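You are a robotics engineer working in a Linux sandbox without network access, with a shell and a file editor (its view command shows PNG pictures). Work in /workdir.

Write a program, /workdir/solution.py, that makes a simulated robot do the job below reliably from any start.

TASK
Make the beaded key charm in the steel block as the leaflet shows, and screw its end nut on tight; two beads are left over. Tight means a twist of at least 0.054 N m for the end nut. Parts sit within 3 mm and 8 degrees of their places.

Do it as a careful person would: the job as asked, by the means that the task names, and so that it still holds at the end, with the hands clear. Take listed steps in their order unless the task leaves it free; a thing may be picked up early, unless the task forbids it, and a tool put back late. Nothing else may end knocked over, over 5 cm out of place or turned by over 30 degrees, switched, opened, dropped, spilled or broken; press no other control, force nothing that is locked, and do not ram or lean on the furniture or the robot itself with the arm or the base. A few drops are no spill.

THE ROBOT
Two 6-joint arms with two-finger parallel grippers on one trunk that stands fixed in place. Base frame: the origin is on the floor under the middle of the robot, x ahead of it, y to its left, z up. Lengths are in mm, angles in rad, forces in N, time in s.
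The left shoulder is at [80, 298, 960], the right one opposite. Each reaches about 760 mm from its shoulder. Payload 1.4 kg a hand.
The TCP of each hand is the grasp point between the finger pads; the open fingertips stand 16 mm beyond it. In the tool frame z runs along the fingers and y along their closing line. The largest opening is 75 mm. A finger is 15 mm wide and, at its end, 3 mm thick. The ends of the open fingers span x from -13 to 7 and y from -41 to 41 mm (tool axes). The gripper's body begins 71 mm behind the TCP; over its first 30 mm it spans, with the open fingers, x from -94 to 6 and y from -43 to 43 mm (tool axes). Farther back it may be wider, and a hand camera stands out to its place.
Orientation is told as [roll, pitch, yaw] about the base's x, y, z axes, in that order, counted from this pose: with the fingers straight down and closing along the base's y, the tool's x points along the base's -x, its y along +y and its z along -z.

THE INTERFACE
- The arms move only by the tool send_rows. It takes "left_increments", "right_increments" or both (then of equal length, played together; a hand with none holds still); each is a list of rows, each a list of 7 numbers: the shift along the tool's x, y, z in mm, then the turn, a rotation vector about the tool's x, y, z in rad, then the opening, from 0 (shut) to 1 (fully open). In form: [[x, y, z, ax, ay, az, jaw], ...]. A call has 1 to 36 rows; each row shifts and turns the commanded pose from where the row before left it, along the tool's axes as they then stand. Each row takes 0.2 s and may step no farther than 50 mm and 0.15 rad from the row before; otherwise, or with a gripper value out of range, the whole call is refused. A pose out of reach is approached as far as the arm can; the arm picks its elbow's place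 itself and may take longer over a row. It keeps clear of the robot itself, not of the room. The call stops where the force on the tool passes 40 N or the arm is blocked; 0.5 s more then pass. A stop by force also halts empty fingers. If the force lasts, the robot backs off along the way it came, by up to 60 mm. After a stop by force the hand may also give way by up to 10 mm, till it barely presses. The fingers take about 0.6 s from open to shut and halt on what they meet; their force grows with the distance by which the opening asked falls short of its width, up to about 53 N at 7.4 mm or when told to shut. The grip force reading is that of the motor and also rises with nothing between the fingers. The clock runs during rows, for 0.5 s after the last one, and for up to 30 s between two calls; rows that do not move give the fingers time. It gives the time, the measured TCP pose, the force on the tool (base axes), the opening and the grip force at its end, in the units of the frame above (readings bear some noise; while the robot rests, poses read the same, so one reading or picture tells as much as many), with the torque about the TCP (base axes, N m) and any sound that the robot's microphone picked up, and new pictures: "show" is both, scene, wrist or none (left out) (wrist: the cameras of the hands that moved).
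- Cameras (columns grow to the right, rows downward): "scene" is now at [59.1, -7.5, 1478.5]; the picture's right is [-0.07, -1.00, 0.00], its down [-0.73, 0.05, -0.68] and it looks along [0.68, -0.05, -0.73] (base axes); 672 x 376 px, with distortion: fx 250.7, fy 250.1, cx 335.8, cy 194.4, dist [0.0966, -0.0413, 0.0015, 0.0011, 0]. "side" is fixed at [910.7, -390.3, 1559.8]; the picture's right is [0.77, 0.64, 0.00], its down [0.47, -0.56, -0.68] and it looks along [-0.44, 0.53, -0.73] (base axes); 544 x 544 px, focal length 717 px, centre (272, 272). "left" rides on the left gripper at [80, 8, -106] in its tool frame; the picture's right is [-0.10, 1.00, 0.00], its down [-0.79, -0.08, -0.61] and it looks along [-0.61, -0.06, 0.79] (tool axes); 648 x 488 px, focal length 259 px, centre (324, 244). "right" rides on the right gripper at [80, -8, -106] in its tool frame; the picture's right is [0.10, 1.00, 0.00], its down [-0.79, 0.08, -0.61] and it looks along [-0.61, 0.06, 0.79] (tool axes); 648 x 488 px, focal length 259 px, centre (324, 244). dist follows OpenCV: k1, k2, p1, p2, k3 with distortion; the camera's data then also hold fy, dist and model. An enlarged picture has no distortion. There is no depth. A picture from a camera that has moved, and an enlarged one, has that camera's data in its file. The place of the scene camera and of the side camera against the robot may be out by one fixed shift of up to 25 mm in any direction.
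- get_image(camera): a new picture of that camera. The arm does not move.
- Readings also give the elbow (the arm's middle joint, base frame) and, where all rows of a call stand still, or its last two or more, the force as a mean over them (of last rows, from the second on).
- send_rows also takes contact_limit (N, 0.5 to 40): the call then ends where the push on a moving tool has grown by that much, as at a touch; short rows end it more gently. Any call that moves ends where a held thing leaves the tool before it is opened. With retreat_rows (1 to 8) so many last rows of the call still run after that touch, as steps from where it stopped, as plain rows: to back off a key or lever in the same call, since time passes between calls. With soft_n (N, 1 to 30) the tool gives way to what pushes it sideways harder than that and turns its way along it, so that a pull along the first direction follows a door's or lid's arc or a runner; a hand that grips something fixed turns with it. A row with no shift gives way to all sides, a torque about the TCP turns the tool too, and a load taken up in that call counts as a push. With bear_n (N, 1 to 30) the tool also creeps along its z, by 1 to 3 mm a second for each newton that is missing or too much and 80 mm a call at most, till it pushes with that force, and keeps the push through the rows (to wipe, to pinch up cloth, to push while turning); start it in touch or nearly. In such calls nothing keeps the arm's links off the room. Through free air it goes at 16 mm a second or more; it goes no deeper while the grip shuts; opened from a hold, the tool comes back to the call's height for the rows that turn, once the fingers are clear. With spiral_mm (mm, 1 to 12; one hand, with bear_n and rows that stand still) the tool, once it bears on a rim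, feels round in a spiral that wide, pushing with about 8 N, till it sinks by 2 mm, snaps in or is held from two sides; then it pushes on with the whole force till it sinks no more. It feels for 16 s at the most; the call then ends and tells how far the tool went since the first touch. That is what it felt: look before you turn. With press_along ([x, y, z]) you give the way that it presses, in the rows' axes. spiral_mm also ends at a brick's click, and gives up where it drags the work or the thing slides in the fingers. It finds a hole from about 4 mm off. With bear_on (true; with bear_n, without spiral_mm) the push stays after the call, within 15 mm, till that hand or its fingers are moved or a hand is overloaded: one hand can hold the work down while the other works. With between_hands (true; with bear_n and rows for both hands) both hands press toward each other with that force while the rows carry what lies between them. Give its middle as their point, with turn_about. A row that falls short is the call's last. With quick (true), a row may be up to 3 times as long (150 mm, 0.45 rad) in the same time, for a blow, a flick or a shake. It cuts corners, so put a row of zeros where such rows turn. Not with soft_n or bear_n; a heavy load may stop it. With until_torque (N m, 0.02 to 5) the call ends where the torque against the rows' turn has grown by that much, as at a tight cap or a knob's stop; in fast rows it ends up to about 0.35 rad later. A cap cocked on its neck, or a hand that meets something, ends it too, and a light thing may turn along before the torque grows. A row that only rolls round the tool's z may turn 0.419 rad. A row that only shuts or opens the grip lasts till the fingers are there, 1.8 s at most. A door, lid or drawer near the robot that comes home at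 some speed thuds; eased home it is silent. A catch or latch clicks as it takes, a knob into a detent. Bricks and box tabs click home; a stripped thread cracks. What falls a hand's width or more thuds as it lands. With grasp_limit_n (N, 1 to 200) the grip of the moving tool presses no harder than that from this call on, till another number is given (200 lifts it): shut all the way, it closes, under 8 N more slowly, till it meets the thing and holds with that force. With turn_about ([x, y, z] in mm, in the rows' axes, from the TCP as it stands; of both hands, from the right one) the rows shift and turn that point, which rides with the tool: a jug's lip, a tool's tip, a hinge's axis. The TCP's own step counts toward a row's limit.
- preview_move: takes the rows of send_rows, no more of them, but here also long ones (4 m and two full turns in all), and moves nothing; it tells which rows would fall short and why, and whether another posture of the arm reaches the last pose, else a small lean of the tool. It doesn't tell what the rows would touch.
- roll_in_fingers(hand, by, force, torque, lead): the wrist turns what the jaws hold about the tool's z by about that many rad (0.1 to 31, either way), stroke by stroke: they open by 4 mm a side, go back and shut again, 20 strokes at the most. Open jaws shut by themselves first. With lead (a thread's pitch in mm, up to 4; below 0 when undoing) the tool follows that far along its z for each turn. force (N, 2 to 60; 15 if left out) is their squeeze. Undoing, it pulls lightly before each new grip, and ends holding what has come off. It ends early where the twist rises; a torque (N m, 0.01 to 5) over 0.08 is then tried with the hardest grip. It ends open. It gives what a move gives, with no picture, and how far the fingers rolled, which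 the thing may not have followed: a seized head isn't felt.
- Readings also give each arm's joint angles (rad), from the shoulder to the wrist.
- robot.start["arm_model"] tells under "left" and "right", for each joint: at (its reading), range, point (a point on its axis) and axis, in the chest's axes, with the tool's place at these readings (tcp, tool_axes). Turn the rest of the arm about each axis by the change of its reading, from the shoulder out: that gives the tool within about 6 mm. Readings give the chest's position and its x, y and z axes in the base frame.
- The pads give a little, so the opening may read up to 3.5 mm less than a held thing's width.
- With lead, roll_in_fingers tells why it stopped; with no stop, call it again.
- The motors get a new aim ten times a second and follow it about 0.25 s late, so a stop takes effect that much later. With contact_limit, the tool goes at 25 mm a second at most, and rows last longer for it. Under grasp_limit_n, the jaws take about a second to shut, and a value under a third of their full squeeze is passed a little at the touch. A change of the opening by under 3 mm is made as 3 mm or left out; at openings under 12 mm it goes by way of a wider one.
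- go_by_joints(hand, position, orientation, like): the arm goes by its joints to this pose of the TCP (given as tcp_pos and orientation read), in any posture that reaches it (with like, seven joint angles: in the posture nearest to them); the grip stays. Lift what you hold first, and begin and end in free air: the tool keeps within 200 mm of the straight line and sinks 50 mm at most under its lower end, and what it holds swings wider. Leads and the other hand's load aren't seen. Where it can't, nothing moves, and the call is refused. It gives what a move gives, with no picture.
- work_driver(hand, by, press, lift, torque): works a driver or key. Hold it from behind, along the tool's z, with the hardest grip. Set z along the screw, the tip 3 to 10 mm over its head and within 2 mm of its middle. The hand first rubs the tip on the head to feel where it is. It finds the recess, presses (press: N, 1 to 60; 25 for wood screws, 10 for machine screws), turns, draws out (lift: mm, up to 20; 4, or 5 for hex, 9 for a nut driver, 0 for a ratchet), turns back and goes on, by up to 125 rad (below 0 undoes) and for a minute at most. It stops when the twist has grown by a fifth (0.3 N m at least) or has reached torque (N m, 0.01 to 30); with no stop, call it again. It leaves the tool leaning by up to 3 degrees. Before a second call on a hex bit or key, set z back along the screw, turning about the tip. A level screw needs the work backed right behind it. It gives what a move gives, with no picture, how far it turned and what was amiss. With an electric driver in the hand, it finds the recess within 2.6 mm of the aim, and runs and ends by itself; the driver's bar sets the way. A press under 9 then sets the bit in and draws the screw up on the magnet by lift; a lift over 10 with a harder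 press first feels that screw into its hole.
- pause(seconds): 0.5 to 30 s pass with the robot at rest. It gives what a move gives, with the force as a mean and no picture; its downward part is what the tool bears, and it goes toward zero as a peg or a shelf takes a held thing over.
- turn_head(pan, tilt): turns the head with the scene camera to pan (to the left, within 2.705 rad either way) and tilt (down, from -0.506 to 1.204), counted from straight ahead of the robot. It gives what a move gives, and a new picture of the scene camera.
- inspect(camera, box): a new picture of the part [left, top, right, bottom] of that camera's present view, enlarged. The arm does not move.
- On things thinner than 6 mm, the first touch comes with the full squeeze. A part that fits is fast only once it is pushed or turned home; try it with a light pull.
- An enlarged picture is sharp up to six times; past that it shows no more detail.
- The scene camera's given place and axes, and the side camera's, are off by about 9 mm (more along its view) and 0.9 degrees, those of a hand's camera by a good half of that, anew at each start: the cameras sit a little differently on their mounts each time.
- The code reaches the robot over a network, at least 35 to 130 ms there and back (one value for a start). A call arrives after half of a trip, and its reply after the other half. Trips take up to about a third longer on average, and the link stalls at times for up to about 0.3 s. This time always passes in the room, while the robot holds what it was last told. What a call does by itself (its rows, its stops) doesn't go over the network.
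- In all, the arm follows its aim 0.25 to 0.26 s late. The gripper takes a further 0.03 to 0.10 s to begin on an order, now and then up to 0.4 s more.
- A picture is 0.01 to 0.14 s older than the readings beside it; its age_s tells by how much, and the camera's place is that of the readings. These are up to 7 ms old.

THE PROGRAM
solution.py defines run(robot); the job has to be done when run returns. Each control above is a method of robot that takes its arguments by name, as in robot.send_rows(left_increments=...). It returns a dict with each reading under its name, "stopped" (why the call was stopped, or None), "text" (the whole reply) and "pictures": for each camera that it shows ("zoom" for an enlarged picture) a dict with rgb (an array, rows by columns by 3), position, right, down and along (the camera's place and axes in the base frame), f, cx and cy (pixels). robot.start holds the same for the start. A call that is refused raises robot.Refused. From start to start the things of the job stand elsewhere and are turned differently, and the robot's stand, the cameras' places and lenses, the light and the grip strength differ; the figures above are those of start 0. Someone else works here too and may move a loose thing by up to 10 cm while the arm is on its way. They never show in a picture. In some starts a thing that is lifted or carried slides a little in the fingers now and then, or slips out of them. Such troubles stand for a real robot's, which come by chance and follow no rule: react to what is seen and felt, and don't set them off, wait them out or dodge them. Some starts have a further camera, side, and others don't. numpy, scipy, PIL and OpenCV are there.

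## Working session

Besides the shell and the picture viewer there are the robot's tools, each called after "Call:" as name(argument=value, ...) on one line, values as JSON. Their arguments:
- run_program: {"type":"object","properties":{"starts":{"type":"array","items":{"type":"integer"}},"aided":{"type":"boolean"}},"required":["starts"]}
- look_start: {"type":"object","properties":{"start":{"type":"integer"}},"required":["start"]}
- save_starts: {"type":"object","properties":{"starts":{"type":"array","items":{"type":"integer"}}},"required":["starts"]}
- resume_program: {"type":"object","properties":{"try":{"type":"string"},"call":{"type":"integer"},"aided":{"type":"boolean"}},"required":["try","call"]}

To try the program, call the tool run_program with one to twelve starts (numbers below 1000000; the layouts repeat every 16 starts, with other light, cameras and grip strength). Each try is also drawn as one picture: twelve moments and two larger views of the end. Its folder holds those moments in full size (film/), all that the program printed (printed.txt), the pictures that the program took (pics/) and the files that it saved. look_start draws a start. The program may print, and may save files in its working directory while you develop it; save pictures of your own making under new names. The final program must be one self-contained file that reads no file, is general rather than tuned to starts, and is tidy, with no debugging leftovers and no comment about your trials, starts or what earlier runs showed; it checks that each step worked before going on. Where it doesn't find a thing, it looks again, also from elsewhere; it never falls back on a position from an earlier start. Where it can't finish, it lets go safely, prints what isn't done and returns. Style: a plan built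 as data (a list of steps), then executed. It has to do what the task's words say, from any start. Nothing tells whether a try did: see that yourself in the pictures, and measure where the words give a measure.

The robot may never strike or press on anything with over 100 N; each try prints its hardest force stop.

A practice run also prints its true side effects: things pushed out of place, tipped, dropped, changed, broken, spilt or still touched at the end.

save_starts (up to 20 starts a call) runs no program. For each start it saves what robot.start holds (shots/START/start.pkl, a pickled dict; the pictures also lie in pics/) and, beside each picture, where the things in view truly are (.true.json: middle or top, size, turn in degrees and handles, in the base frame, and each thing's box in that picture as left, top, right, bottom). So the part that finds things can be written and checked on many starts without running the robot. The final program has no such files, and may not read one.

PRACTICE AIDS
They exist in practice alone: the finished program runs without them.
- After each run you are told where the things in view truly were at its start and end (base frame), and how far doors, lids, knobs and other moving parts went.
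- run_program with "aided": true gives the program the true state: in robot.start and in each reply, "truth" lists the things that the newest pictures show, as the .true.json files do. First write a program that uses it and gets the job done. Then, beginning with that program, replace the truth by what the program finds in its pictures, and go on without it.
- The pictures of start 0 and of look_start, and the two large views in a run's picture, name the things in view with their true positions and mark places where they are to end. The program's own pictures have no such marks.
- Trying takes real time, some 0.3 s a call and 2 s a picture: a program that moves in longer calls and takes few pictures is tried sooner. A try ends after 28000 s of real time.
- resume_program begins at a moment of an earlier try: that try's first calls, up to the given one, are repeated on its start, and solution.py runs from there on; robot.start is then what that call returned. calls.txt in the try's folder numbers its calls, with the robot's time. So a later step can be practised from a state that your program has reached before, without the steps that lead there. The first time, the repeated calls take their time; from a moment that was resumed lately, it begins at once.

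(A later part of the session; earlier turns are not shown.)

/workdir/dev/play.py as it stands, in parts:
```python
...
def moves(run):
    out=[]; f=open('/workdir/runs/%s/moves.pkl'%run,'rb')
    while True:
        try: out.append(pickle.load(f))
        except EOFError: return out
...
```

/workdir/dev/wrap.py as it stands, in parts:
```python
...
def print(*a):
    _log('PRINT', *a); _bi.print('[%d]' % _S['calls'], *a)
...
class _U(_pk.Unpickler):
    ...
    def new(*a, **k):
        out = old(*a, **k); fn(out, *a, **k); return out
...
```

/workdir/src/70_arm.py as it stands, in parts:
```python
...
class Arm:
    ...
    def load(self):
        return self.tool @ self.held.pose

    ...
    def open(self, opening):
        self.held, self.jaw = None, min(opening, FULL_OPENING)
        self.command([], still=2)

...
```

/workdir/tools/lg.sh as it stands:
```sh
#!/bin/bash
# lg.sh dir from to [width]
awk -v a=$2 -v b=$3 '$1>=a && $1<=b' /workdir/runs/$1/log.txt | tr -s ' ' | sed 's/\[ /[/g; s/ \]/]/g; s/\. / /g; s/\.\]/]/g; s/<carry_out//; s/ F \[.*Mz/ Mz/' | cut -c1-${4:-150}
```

```bash
cd /workdir; tools/lg.sh 027_start18 366 410 170 | grep -v "colour\|heights"
```

```text
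 366 433 r close<pick_up<take 0 at [433.6 -302.4 759.9] yl 90 -30 lag [-0.5 0.8 -0.5] [0.2 0 0.2] o 14.6 11 Mz 0.00
 367 434 r pick_up<take 2 at [435.7 -302.5 804.4] yl 90 -30 lag [-2.5 0.9 0.4] [-0.1 -0 -0] o 14.6 11 Mz -0.04
 367 434 CHECKPOINT holding
 368 439 r travel<line_up<start_nut 17 at [559.7 17.2 907.7] yl 59 59 lag [0.7 -1.1 2.1] [0.4 -0.1 0.1] o 14.6 12 Mz 0.03
 369 440 l travel<line_up<start_nut 2 at [546.6 90 928.8] yl -80 60 lag [-0.7 0.2 -0.8] [-0.3 0.3 -0.1] o 31.3 0 Mz -0.03
 371 440 obs find_held q [54 49] shift [-1.2 -2 -1.5] [-2.8 -2.6 -2.3] z [0.5 -0.5 100]
 371 440 obs find_target q [62] shift [-3 1.7 1.1] z [-0 0.5 100]
 371 440 obs find_target q [60] shift [-2.4 1.7 1] z [0 0.7 100]
 371 440 hold [0.9 -0 10.1] [-86.4 0.4 -50.3] target [-2.5 2.7 114.1] load [0 -4.7 19.7] yaw -120.1 apart 142
 372 441 r settle<line_up 1 at [559.1 23.1 901.9] yl 59 59 lag [0.1 -0.8 1.6] [-0 -0.1 0.1] o 14.6 11 Mz 0.07
 373 442 r settle<line_up 1 at [559.2 20.1 901.5] yl 60 59 lag [-0 2.3 2] [0.2 -0.4 -0] o 14.6 11 Mz -0.07
 374 442 r settle<line_up 1 at [558.6 22.4 901.3] yl 60 59 lag [0.6 -0 2.3] [0.1 -0.2 -0] o 14.6 11 Mz 0.00
 375 443 r settle<line_up 1 at [558.9 22 901.9] yl 60 59 lag [0.3 0.4 1.6] [0 -0.2 -0.1] o 14.6 11 Mz 0.02
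 377 443 obs find_held q [51 49] shift [0.3 0.3 0.1] [-0.9 -0.3 -1.5] z [-2 0.1 100]
 377 443 obs find_target q [62] shift [0.1 -1.5 0.6] z [0 0.5 100]
 377 443 obs find_target q [61] shift [-0.2 -0.2 0.8] z [-0.4 1.3 100]
 377 443 hold [1.2 -0.1 9.7] [-86.4 0.3 -50.4] target [-2.5 1 114.6] load [-0.9 1.2 13.2] yaw -120.0 apart 141
 378 444 r creep<start_nut 1 at [559.2 21.1 900.7] yl 60 60 lag [0.3 -0.3 0.3] [0.3 -0.1 0.1] o 14.6 11 Mz -0.01
 379 445 r creep<start_nut 1 at [558.7 20.9 898.6] yl 60 60 lag [0.8 -0.1 -0] [-0 -0 -0.2] o 14.6 11 Mz -0.08
 380 446 r creep<start_nut 1 at [559.4 20.4 896.2] yl 59 60 lag [0.2 0.3 -0.1] [0.1 -0.2 0.1] o 14.6 11 Mz -0.06
 381 447 r creep<start_nut 1 at [560.3 21 896] yl 60 60 lag [-0.7 -0.3 -2.4] [-0.1 0.2 0.1] o 14.6 11 Mz -0.09
 382 447 r creep<start_nut 1 at [561 22.3 895.9] yl 60 61 lag [-1.3 -1.6 -4.8] [-0.3 0.6 0] o 14.6 11 Mz 0.00
 383 449 r withdraw<start_nut 1 at [560.1 22.2 920.5] yl 60 60 lag [-1.1 -1.2 0.5] [-0.1 0.1 0.1] o 14.6 11 Mz 0.02
 383 449 PRINT start the end nut: the end nut does not go in its place
 383 449 CHECKPOINT holding
 384 451 r travel<line_up<start_nut 8 at [568.1 19 913.1] yl 89 60 lag [-1.8 -0.5 -1.7] [-0.1 0.2 0.1] o 14.6 11 Mz -0.04
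 385 453 l travel<line_up<start_nut 5 at [496.8 94.5 948.8] yl -50 53 lag [-0.5 1.1 -1.2] [0 0.3 0.1] o 31.3 0 Mz 0.00
 387 453 obs find_held q [48 45] shift [0 0.6 0.1] [-0.1 -1.7 -0.5] z [2.2 -2.7 99.9]
 387 453 obs find_target q [63] shift [-0.7 -1.7 1.1] z [0.4 0.6 100]
 387 453 obs find_target q [63] shift [-3.1 0.7 1.4] z [0 -0.1 100]
 387 453 hold [1.5 -0.1 9.1] [-86.3 0.1 -50.6] target [-0.7 -2.2 113.8] load [2.6 2.1 25.5] yaw -90.1 apart 138
 388 454 r settle<line_up 1 at [565.7 17.9 903.6] yl 89 61 lag [-0.3 -1.4 -0.6] [-0.1 -0 -0.1] o 14.6 11 Mz 0.00
 390 454 obs find_held q [39 48] shift [0 1.6 0.2] [-2.3 0.5 -1.5] z [-0.5 -3 100]
 390 454 obs find_target q [57] shift [-0.5 1.8 1.8] z [-0.2 -0.2 100]
 390 454 obs find_target q [66] shift [-0.6 2 1.9] z [-0.3 0.4 100]
 390 454 hold [1.4 -0.1 9.2] [-86.2 0.1 -50.6] target [-1.2 -0.4 115.6] load [0.6 -0.6 14.3] yaw -90.0 apart 140
 391 455 r creep<start_nut 1 at [566.1 17.4 899.9] yl 89 60 lag [-1.2 1.3 0.6] [-0 0.3 0.1] o 14.6 12 Mz 0.00
 392 456 r creep<start_nut 1 at [565.9 19.2 897.2] yl 89 60 lag [-0.9 -0.6 0.8] [-0.3 0.1 0.2] o 14.6 11 Mz 0.04
 393 457 r creep<start_nut 1 at [565.1 18.1 896.8] yl 89 60 lag [-0.1 0.5 -1.3] [0.1 0 0] o 14.6 12 Mz 0.00
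 394 457 r creep<start_nut 1 at [566.7 17.2 894.8] yl 89 60 lag [-1.7 1.4 -1.8] [-0.2 0.2 0.2] o 14.6 11 Mz 0.00
 395 458 r creep<start_nut 1 at [564.7 19.4 893.1] yl 90 60 lag [0.4 -0.7 -2.6] [-0.2 -0.1 -0.2] o 14.6 11 Mz -0.04
 396 459 r creep<start_nut 1 at [564.9 18.9 893.2] yl 89 60 lag [0.2 -0.2 -3.8] [-0.2 -0.1 -0.1] o 14.6 11 Mz -0.02
 398 459 obs find_held q [41 49] shift [0 1.3 0] [-1.2 0 0.3] z [0.1 0.7 100]
 398 459 obs find_target q [63] shift [0.6 -0.4 -1.7] z [0.5 0.6 100]
 398 459 obs find_target q [68] shift [0.3 0.4 -1.6] z [0 0.8 100]
 398 459 hold [1.4 -0.1 9.3] [-86.3 0 -50.6] target [-0.7 -0.1 113.8] load [-0.7 0 5.5] yaw -90.0 apart 140
 398 459 on_rod True
 399 463 l park<start_nut 15 at [233.8 440.1 1001.1] yl 0 0 lag [1.2 -0.1 -1.1] [-0.2 0.1 0.1] o 31.3 0 Mz 0.01
 400 466 r turn_nut<start_nut 11 at [557.1 24.8 893.4] yl 20 61 lag [1 -1.2 -4] [-0.5 0.7 -0.3] o 14.6 11 Mz 0.13
 401 467 r open<release<start_nut 0 at [557.5 24.3 893.4] yl 19 61 lag [0.5 -0.7 -4.1] [-0.5 0.6 -0.1] o 30.4 0 Mz 0.02
 402 468 r release<start_nut 1 at [522.8 12.2 924.9] yl 19 60 lag [-1.5 -1.2 -2.8] [-0.3 0.5 -0.1] o 30.4 0 Mz 0.02
 403 468 obs in_place q [61] shift [-1 1.5 1.3] z [0.6 -0.5 100]
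 403 468 STEP screw the end nut tight cpu 40
 403 468 CHECKPOINT screw the end nut tight
 404 473 r park<tighten 19 at [237.7 -438.8 998.3] yl 0 0 lag [-2.7 -1.2 1.7] [0 0.5 -0.1] o 30.4 0 Mz -0.04
 405 478 l travel<tighten 18 at [532.9 6.7 919.7] yl 30 50 lag [0 0.2 -1.3] [0.1 0.1 0.3] o 31.3 0 Mz 0.01
 406 478 obs find_nut q [72] shift [-1.5 -0.8 1.5] z [-0.5 0.5 100]
 406 478 obs find_nut q [71] shift [-0.8 -0.2 2.6] z [-0.3 0.6 100]
 406 478 nut [-2.3 -1 2] to sink 4.5
 407 479 l settle<tighten 1 at [555.5 19.9 894.1] yl 30 50 lag [1.7 1.3 0.5] [0.3 0 0.2] o 31.3 0 Mz -0.08
 408 480 l settle<tighten 1 at [556.9 22.5 893.6] yl 30 50 lag [0.4 -1.3 1] [-0 -0 -0.2] o 31.3 0 Mz -0.04
 409 481 l settle<tighten 1 at [556.3 19.9 895.1] yl 30 50 lag [1 1.3 -0.4] [-0.3 -0.3 0.1] o 31.3 0 Mz -0.04
 410 482 l settle<tighten 1 at [557 22.5 891.4] yl 30 50 lag [0.3 -1.3 3.2] [-0.2 -0.3 -0.1] o 31.3 0 Mz 0.03
```

```bash
cd /workdir; tools/lg.sh 027_start31 335 350 170 | grep -v "colour"; echo; tools/lg.sh 027_start19 340 349 170; echo; tools/lg.sh 027_start22 466 497 150
```

```text
 335 411 l travel<line_up<start_nut 15 at [429.1 60.1 950.8] yl -70 53 lag [0.1 1.1 -1.2] [0.2 0.2 0.1] o 30.8 0 Mz 0.01
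 337 411 obs find_held q [36 46] shift [-0.7 -1.6 -0.2] [-2.1 -2.2 -0.9] z [2.4 8.8 99.6]
 337 411 obs find_target q [56] shift [-0.1 -1.7 0.3] z [-0.1 -1.1 100]
 337 411 obs find_target q [48] shift [-1.4 0.3 1] z [-0.7 -1.6 100]
 337 411 heights [881.2 881.2]
 337 411 hold [0.9 -0.2 8.7] [-93 0.3 -36.8] target [-0.4 -2.4 113.2] load [-1.1 -1.7 22.5] yaw -120.2 apart 137
 338 412 r settle<line_up 1 at [465.6 -34 899.2] yl 63 70 lag [0.7 0.1 1.4] [-0.1 -0.4 -0] o 14.3 11 Mz -0.05
 340 412 obs find_held q [47 50] shift [0.1 0.8 -0.2] [-1.1 1.3 0.2] z [2.5 -9.7 99.5]
 340 412 obs find_target q [59] shift [0.9 -1.1 -0.4] z [-0.2 -3.1 100]
 340 412 obs find_target q [51] shift [-1.2 1.9 -0] z [-1.7 -2.4 100]
 340 412 heights [880.6 879.8]
 340 412 hold [1.2 0.2 9] [-92.6 -0.7 -37.8] target [-0.1 -4.8 112.2] load [-1.5 2.4 14.8] yaw -120.2 apart 138
 341 414 r settle<line_up 1 at [466.6 -36.2 900.5] yl 63 70 lag [0.4 -0.9 -0.6] [0.1 0 0.2] o 14.3 11 Mz -0.01
 343 414 obs find_held q [55 49] shift [0 -0.4 0.4] [-1.2 0.7 -0.2] z [-1.7 -11.8 99.3]
 343 414 obs find_target q [60] shift [0.6 1.3 1.3] z [-0.6 -3.7 99.9]
 343 414 obs find_target q [51] shift [-1.3 2.9 1.7] z [-1.5 -4 99.9]
 343 414 heights [881.2 880.8]
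 343 414 hold [1.2 -0.2 8.1] [-92 -1.1 -39.1] target [-0.2 -5.2 113] load [-0.2 -0.4 15.5] yaw -120.3 apart 139
 344 415 r creep<start_nut 1 at [465.8 -35.5 897.6] yl 63 69 lag [1 -0.8 -0.2] [-0 0.2 -0.1] o 14.3 11 Mz 0.03
 345 416 r creep<start_nut 1 at [467.8 -37.3 894.5] yl 63 69 lag [-1 1.1 0.3] [-0.1 0.1 0.1] o 14.3 11 Mz -0.08
 346 416 r creep<start_nut 1 at [466.8 -35 893.2] yl 63 70 lag [0.1 -1.1 -0.8] [-0.1 0.2 -0] o 14.3 12 Mz 0.04
 347 417 r creep<start_nut 1 at [467.7 -36.3 892.7] yl 63 70 lag [-0.9 0.3 -2.9] [-0.3 0.5 0] o 14.3 11 Mz -0.03
 348 418 r creep<start_nut 1 at [468.8 -34.5 893] yl 64 70 lag [-2 -1.4 -5.6] [-0.4 1.1 -0] o 14.3 11 Mz -0.01
 349 420 r withdraw<start_nut 1 at [465 -37.9 917.2] yl 63 69 lag [1.8 0.7 0.3] [0.3 -0.7 -0] o 14.3 11 Mz -0.02
 349 420 PRINT start the end nut: the end nut does not go in its place
 349 420 CHECKPOINT holding
 350 422 r travel<line_up<start_nut 7 at [463.3 -29 907.8] yl 34 66 lag [1.2 1.1 2] [0.7 -0.5 -0.1] o 14.3 10 Mz 0.02

 340 428 r creep<pick_up 1 at [406.5 -306.8 769.8] yl 93 -22 lag [1 0.5 -0.4] [-0.1 0.1 -0] o 28.4 0 Mz -0.02
 341 429 r creep<pick_up 1 at [406.8 -307.7 763.1] yl 94 -23 lag [0.7 1.4 0.3] [0.1 -0.2 0.2] o 28.4 0 Mz 0.05
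 342 430 r creep<pick_up 1 at [408.3 -305.7 759.4] yl 93 -22 lag [-0.8 -0.6 0.3] [-0.1 0.3 -0.1] o 28.4 0 Mz 0.05
 343 432 r close<pick_up<take 0 at [407.3 -306.2 758.4] yl 94 -23 lag [0.2 -0 1.3] [0.1 0.1 -0.2] o 14.4 17 Mz 0.01
 344 433 r pick_up<take 2 at [409.7 -305.9 803.2] yl 94 -23 lag [-2.1 -0.4 1.1] [0.2 -0.1 -0.1] o 14.4 18 Mz 0.02
 344 433 CHECKPOINT holding
 345 438 l park<travel<line_up 17 at [234.9 441.2 1000.2] yl -0 0 lag [0.1 -1.2 -0.2] [-0.1 0.3 0.1] o 31.2 0 Mz -0.03
 346 442 r travel<line_up<start_nut 17 at [464.5 -36.9 909.2] yl 59 67 lag [0.3 -0.1 0.1] [0.3 -0.1 0.1] o 14.4 17 Mz -0.01
 347 446 l travel<line_up<start_nut 15 at [449.4 62.4 952] yl -80 53 lag [-1.3 0.3 -3.8] [0.2 0.6 -0.2] o 31.2 0 Mz 0.03
 349 446 obs find_held q [35 51] shift [3 1 -11.6] [1.3 1.3 0.5] z [1.3 0.8 100]
 349 446 obs find_target q [53] shift [-0 -3.1 0.2] z [1.6 0.1 100]
 349 446 obs find_target q [45] shift [1.1 1.1 -10.7] z [2.4 1 100]
 349 446 heights [881.3 869.7]
 349 446 PRINT start the end nut: the hands do not agree on the place for the end nut
 349 446 CHECKPOINT holding

 466 705 r open<tighten 0 at [521.2 15.6 890] yl -30 49 lag [-0.7 0.3 0.4] [-0.6 -0.4 -0.2] o 32.4 0 Mz -0.02
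 467 709 r turn_nut<tighten 19 at [531 3 892.1] yl 100 50 lag [-2.1 1 -1.7] [-0.3 0.2 0.3] o 32.4 0 Mz -0.03
 468 710 r settle<tighten 1 at [529.5 3.2 889.3] yl 100 50 lag [-0.6 0.8 0.9] [0.1 -0 0] o 32.4 0 Mz 0.04
 469 713 r close<tighten 0 at [528.4 4.6 886.1] yl 100 50 lag [0.5 -0.6 4.1] [0.2 -0.3 -0.3] o 15.6 17 Mz 0.04
 470 721 STOPPED stopped in row 19 (right hand): the torque grew by the amount asked; the commanded pose is now the measured one
 470 721 r turn_nut<tighten 19 at [518 18.1 886.5] yl -27 49 lag [0 0 0] [0 0 0] o 14.4 17 Mz 0.02
 471 722 r open<tighten 0 at [518.1 17.9 886.2] yl -27 49 lag [-0.1 0.2 0.3] [0.1 -0 0.1] o 31.6 0 Mz 0.00
 472 726 r turn_nut<tighten 19 at [527.5 0.1 887.1] yl 100 49 lag [1 0.5 -0.6] [-0 0.2 0.3] o 31.6 0 Mz -0.05
 473 727 r settle<tighten 1 at [526 4.6 888.8] yl 100 50 lag [2.9 -0.6 1.2] [0.1 -0.2 0.1] o 31.6 0 Mz 0.02
 474 728 r settle<tighten 1 at [528 3.6 888.2] yl 100 50 lag [0.9 0.4 1.7] [0.1 -0 0.3] o 31.6 0 Mz 0.00
 475 729 r settle<tighten 1 at [528.6 4.1 890] yl 100 50 lag [0.3 -0.1 -0] [-0.2 0.1 -0.1] o 31.6 0 Mz -0.02
 476 732 r close<tighten 0 at [528.4 3.6 886.5] yl 100 50 lag [0.5 0.4 3.4] [0 -0.6 -0.3] o 15.2 17 Mz -0.01
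 477 733 STOPPED stopped in row 2 (right hand): the torque grew by the amount asked; the commanded pose is now the measured one
 477 733 r turn_nut<tighten 19 at [527.6 4.2 887.3] yl 95 50 lag [0 0 0] [0 0 0] o 15.2 18 Mz -0.01
 478 735 r open<tighten 0 at [526.8 4.6 886.7] yl 95 50 lag [0.8 -0.3 0.6] [0.2 -0.1 0] o 32.4 0 Mz 0.00
 479 736 r turn_nut<tighten 1 at [531.9 7.4 896] yl 100 51 lag [-3.7 -3.2 -8.7] [-0.7 1.2 -0] o 32.4 0 Mz -0.07
 479 736 PRINT screw the end nut tight: the right arm cannot reach there
 480 737 r travel<tighten 2 at [535.4 -22 922] yl 100 50 lag [-3.9 -2.1 -3.7] [-0.2 0.9 -0.3] o 32.4 0 Mz -0.04
 481 737 obs find_nut q [62] shift [1.8 -2.1 0.6] z [-1.2 -1.1 100]
 481 737 obs find_nut q [66] shift [0.1 -0 -1.3] z [-0.6 -1.3 100]
 481 737 nut [1.9 -2.1 -2.8] to sink 0.8
 482 738 r settle<tighten 1 at [526.9 5.8 896.8] yl 100 50 lag [1.3 -1.8 -7] [-0.3 0.6 -0.2] o 32.4 0 Mz 0.04
 483 739 r settle<tighten 1 at [530.5 5.3 894.5] yl 100 50 lag [-2.3 -1.4 -4.7] [-0.2 0.3 0.1] o 32.4 0 Mz 0.01
 484 740 r settle<tighten 1 at [528.8 5.2 891.2] yl 100 50 lag [-0.6 -1.3 -1.3] [-0.1 0.5 0] o 32.4 0 Mz 0.02
 485 740 r settle<tighten 1 at [529 4 889.2] yl 100 50 lag [-0.8 -0 0.6] [0.1 -0.1 -0.2] o 32.4 0 Mz -0.06
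 486 743 r close<tighten 0 at [526.8 6.1 887.8] yl 100 50 lag [1.4 -2.2 2] [0 -0.3 -0.4] o 15.2 17 Mz 0.05
 487 747 STOPPED stopped in row 8 (right hand): the torque grew by the amount asked; the commanded pose is now the measured one
 487 747 r turn_nut<tighten 19 at [519.7 5.5 887.2] yl 60 50 lag [0 0 0] [0 0 0] o 14.8 18 Mz -0.07
 488 748 r open<tighten 0 at [519.7 5.6 887.3] yl 60 50 lag [-0 -0.1 -0.1] [0.1 -0.1 0.2] o 32.0 0 Mz 0.03
 489 750 r turn_nut<tighten 6 at [524.2 3.1 889.2] yl 100 50 lag [1.3 -0.7 -2] [0 -0.3 0.1] o 32.0 0 Mz -0.02
 490 751 r settle<tighten 1 at [528.2 3.4 888.9] yl 100 50 lag [0 0.6 0.9] [0 -0.3 0.3] o 32.0 0 Mz -0.03
 491 754 r close<tighten 0 at [528.7 3.4 890.8] yl 99 50 lag [-0.5 0.5 -1.1] [-0.3 -0.2 0.6] o 15.2 17 Mz 0.07
 492 757 STOPPED stopped in row 8 (right hand): the torque grew by the amount asked; the commanded pose is now the measured one
 492 757 r turn_nut<tighten 19 at [519.6 6.6 889.6] yl 58 50 lag [0 0 0] [0 0 0] o 14.8 19 Mz -0.02
 493 758 r open<tighten 0 at [520.1 7.1 891.1] yl 58 50 lag [-0.5 -0.5 -1.5] [-0.1 0.1 -0.1] o 32.0 0 Mz -0.01
 494 760 r turn_nut<tighten 7 at [525.4 4.1 890.4] yl 99 50 lag [-0.5 -1 -0.8] [-0.1 0.1 0.2] o 32.0 0 Mz -0.05
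 495 761 r tighten 1 at [533.8 -26.7 918.2] yl 100 50 lag [-0.3 0.5 -2.7] [-0.3 0.4 0.3] o 32.0 0 Mz -0.02
 496 761 obs find_nut q [61] shift [1.8 -1.3 0.8] z [-1.3 0.7 100]
 496 761 obs find_nut q [68] shift [0.1 -0.5 -1.5] z [-1.1 0.8 100]
 496 761 nut [1.9 -1.8 -2.8] to sink 0.5
 496 761 STEP take the hands away cpu 36
 496 761 CHECKPOINT take the hands away
 497 766 r park<park 18 at [235 -437.5 997.6] yl -0 0 lag [0 -2.5 2.4] [-0.2 0.1 0.3] o 32.0 0 Mz 0.02
 497 766 PRINT The charm is made and its nut is tight.
 497 766 END cpu 36
```

```bash
cd /workdir; cat > dev/mv.py <<'E'
exec(open('/workdir/dev/lab.py').read())
f=open('/workdir/runs/%s/moves.pkl'%sys.argv[1],'rb'); M=[]
try:
    while 1: M.append(pickle.load(f))
except EOFError: pass
for side,names,q0,path,sent,q,ok,held,ja in M[int(sys.argv[2]):int(sys.argv[3])]:
    print(side[0],'<'.join(names[:2]),len(path),'q',np.round(q,3).tolist(),'sent-q',np.round((sent-q)*1000).astype(int),'aim-q',np.round((path[-1]-q)*1000).astype(int) if len(path) else '',ok)
E
python dev/mv.py 027_start22 -26 -8; grep -n "" runs/027_start22/calls.txt | sed -n '476,481p' | cut -c1-400
```

```text
r move<turn_nut 19 q [0.773, 0.987, -0.717, -0.582, -0.761, -1.097] sent-q [0 0 0 0 0 0] aim-q [ -1  28 -63  60 -26 -55] False
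r open<tighten 0 q [0.773, 0.989, -0.721, -0.578, -0.762, -1.099] sent-q [ 0 -3  4 -4  1  1] aim-q  True
r move<turn_nut 19 q [0.4, 1.052, -0.844, -0.445, 0.862, 1.242] sent-q [ -2  27 -42  30   6  11] aim-q [  0  21 -39  26   2   7] True
r move<settle 1 q [0.405, 1.072, -0.883, -0.423, 0.878, 1.227] sent-q [ -3  26 -46  28   7   4] aim-q [ -3  20 -43  24   2   7] True
r move<settle 1 q [0.402, 1.077, -0.89, -0.423, 0.877, 1.227] sent-q [ -2  21 -39  28   6  10] aim-q [  0  15 -35  24   3   7] True
r move<settle 1 q [0.401, 1.086, -0.914, -0.406, 0.883, 1.236] sent-q [  0  11 -15  11   1   1] aim-q [  0   5 -11   7  -3  -2] True
r close<tighten 0 q [0.4, 1.114, -0.956, -0.374, 0.885, 1.243] sent-q [  1 -18  30 -23   0  -5] aim-q  True
r move<turn_nut 19 q [0.405, 0.976, -0.685, -0.617, 0.86, 1.106] sent-q [0 0 0 0 0 0] aim-q [  367    39   -95    94 -1647 -2258] False
r open<tighten 0 q [0.407, 0.975, -0.681, -0.618, 0.856, 1.104] sent-q [-2  1 -3  1  4  2] aim-q  True
r move<turn_nut 1 q [0.402, 1.097, -0.953, -0.397, 0.891, 1.238] sent-q [-4  8 21  5  2  7] aim-q [-2  3 24  1 -3  4] True
r travel<tighten 2 q [0.35, 1.138, -1.148, -0.175, 0.891, 1.319] sent-q [ -4 -46  96 -42   2  -4] aim-q [ -2 -43  99 -46   1  -7] True
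r move<settle 1 q [0.405, 1.066, -0.9, -0.41, 0.88, 1.234] sent-q [-2 14 -8  0 -5 -3] aim-q [ -4  20 -12   4   0   0] True
r move<settle 1 q [0.402, 1.099, -0.955, -0.385, 0.881, 1.231] sent-q [ -2  -8  40 -17  -1   3] aim-q [  0 -14  43 -21  -1   3] True
r move<settle 1 q [0.404, 1.074, -0.895, -0.425, 0.878, 1.23] sent-q [ -2   5 -14  15   0   7] aim-q [ -2  11 -17  19   2   4] True
r move<settle 1 q [0.401, 1.102, -0.944, -0.385, 0.88, 1.24] sent-q [ -1 -11  29 -17   3  -3] aim-q [  0 -17  32 -21   0  -6] True
r close<tighten 0 q [0.405, 1.099, -0.931, -0.393, 0.883, 1.237] sent-q [-6 -3  6 -3  0  2] aim-q  True
r move<turn_nut 19 q [0.491, 0.632, -0.005, -1.392, 0.452, 0.384] sent-q [0 0 0 0 0 0] aim-q [  282   379  -767   867 -1240 -1537] False
r open<tighten 0 q [0.492, 0.632, -0.006, -1.391, 0.448, 0.38] sent-q [-1  0  1 -2  4  4] aim-q  True
476:476 732.2 s send_rows
477:477 733.2 s send_rows
478:478 734.8 s send_rows
479:479 735.6 s send_rows
480:480 736.9 s send_rows
481:481 736.9 s inspect
```

```bash
cd /workdir; python - <<'E'
from PIL import Image
a=Image.open('start0/pics/000_scene.png').convert('RGB'); b=Image.open('start0/pics/000_side.png').convert('RGB')
M=Image.new('RGB',(a.width+b.width,544)); M.paste(a,(0,0)); M.paste(b,(a.width,0)); M.save('view/a.png')
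E
cat runs/027_start*/log.txt | grep " colour " | awk '{n=$4" "$5; m=$NF; c[n]++; s[n]+=m; if(m>x[n])x[n]=m} END{for(k in c) printf "%s n=%d mean %.1f max %.1f\n",k,c[k],s[k]/c[k],x[k]}'; for k in in_place examine find_held find_target find_nut; do echo -n "$k min q: "; cat runs/027_start*/log.txt | grep "obs $k" | sed 's/.* q \[//; s/\].*//' | tr -d . | awk '{m=$1; for(i=2;i<=NF;i++) if($i<m)m=$i; print m}' | sort -n | head -8 | tr '\n' ' '; echo; done
```

```text
round red n=16 mean 0.8 max 1.8
brass spacer n=24 mean 1.1 max 2.0
white disc n=12 mean 0.9 max 1.5
end nut n=34 mean 0.8 max 1.3
charm bar n=12 mean 0.7 max 1.6
walnut barrel n=12 mean 1.3 max 1.9
teal faceted n=14 mean 1.1 max 1.8
round birch n=16 mean 0.7 max 1.1
in_place min q: 41 46 50 51 52 52 53 53 
examine min q: 24 27 27 31 33 39 42 43 
find_held min q: 28 30 30 32 32 33 35 35 
find_target min q: 28 29 31 31 32 32 34 34 
find_nut min q: 43 61 62 62 62 62 63 66 
```

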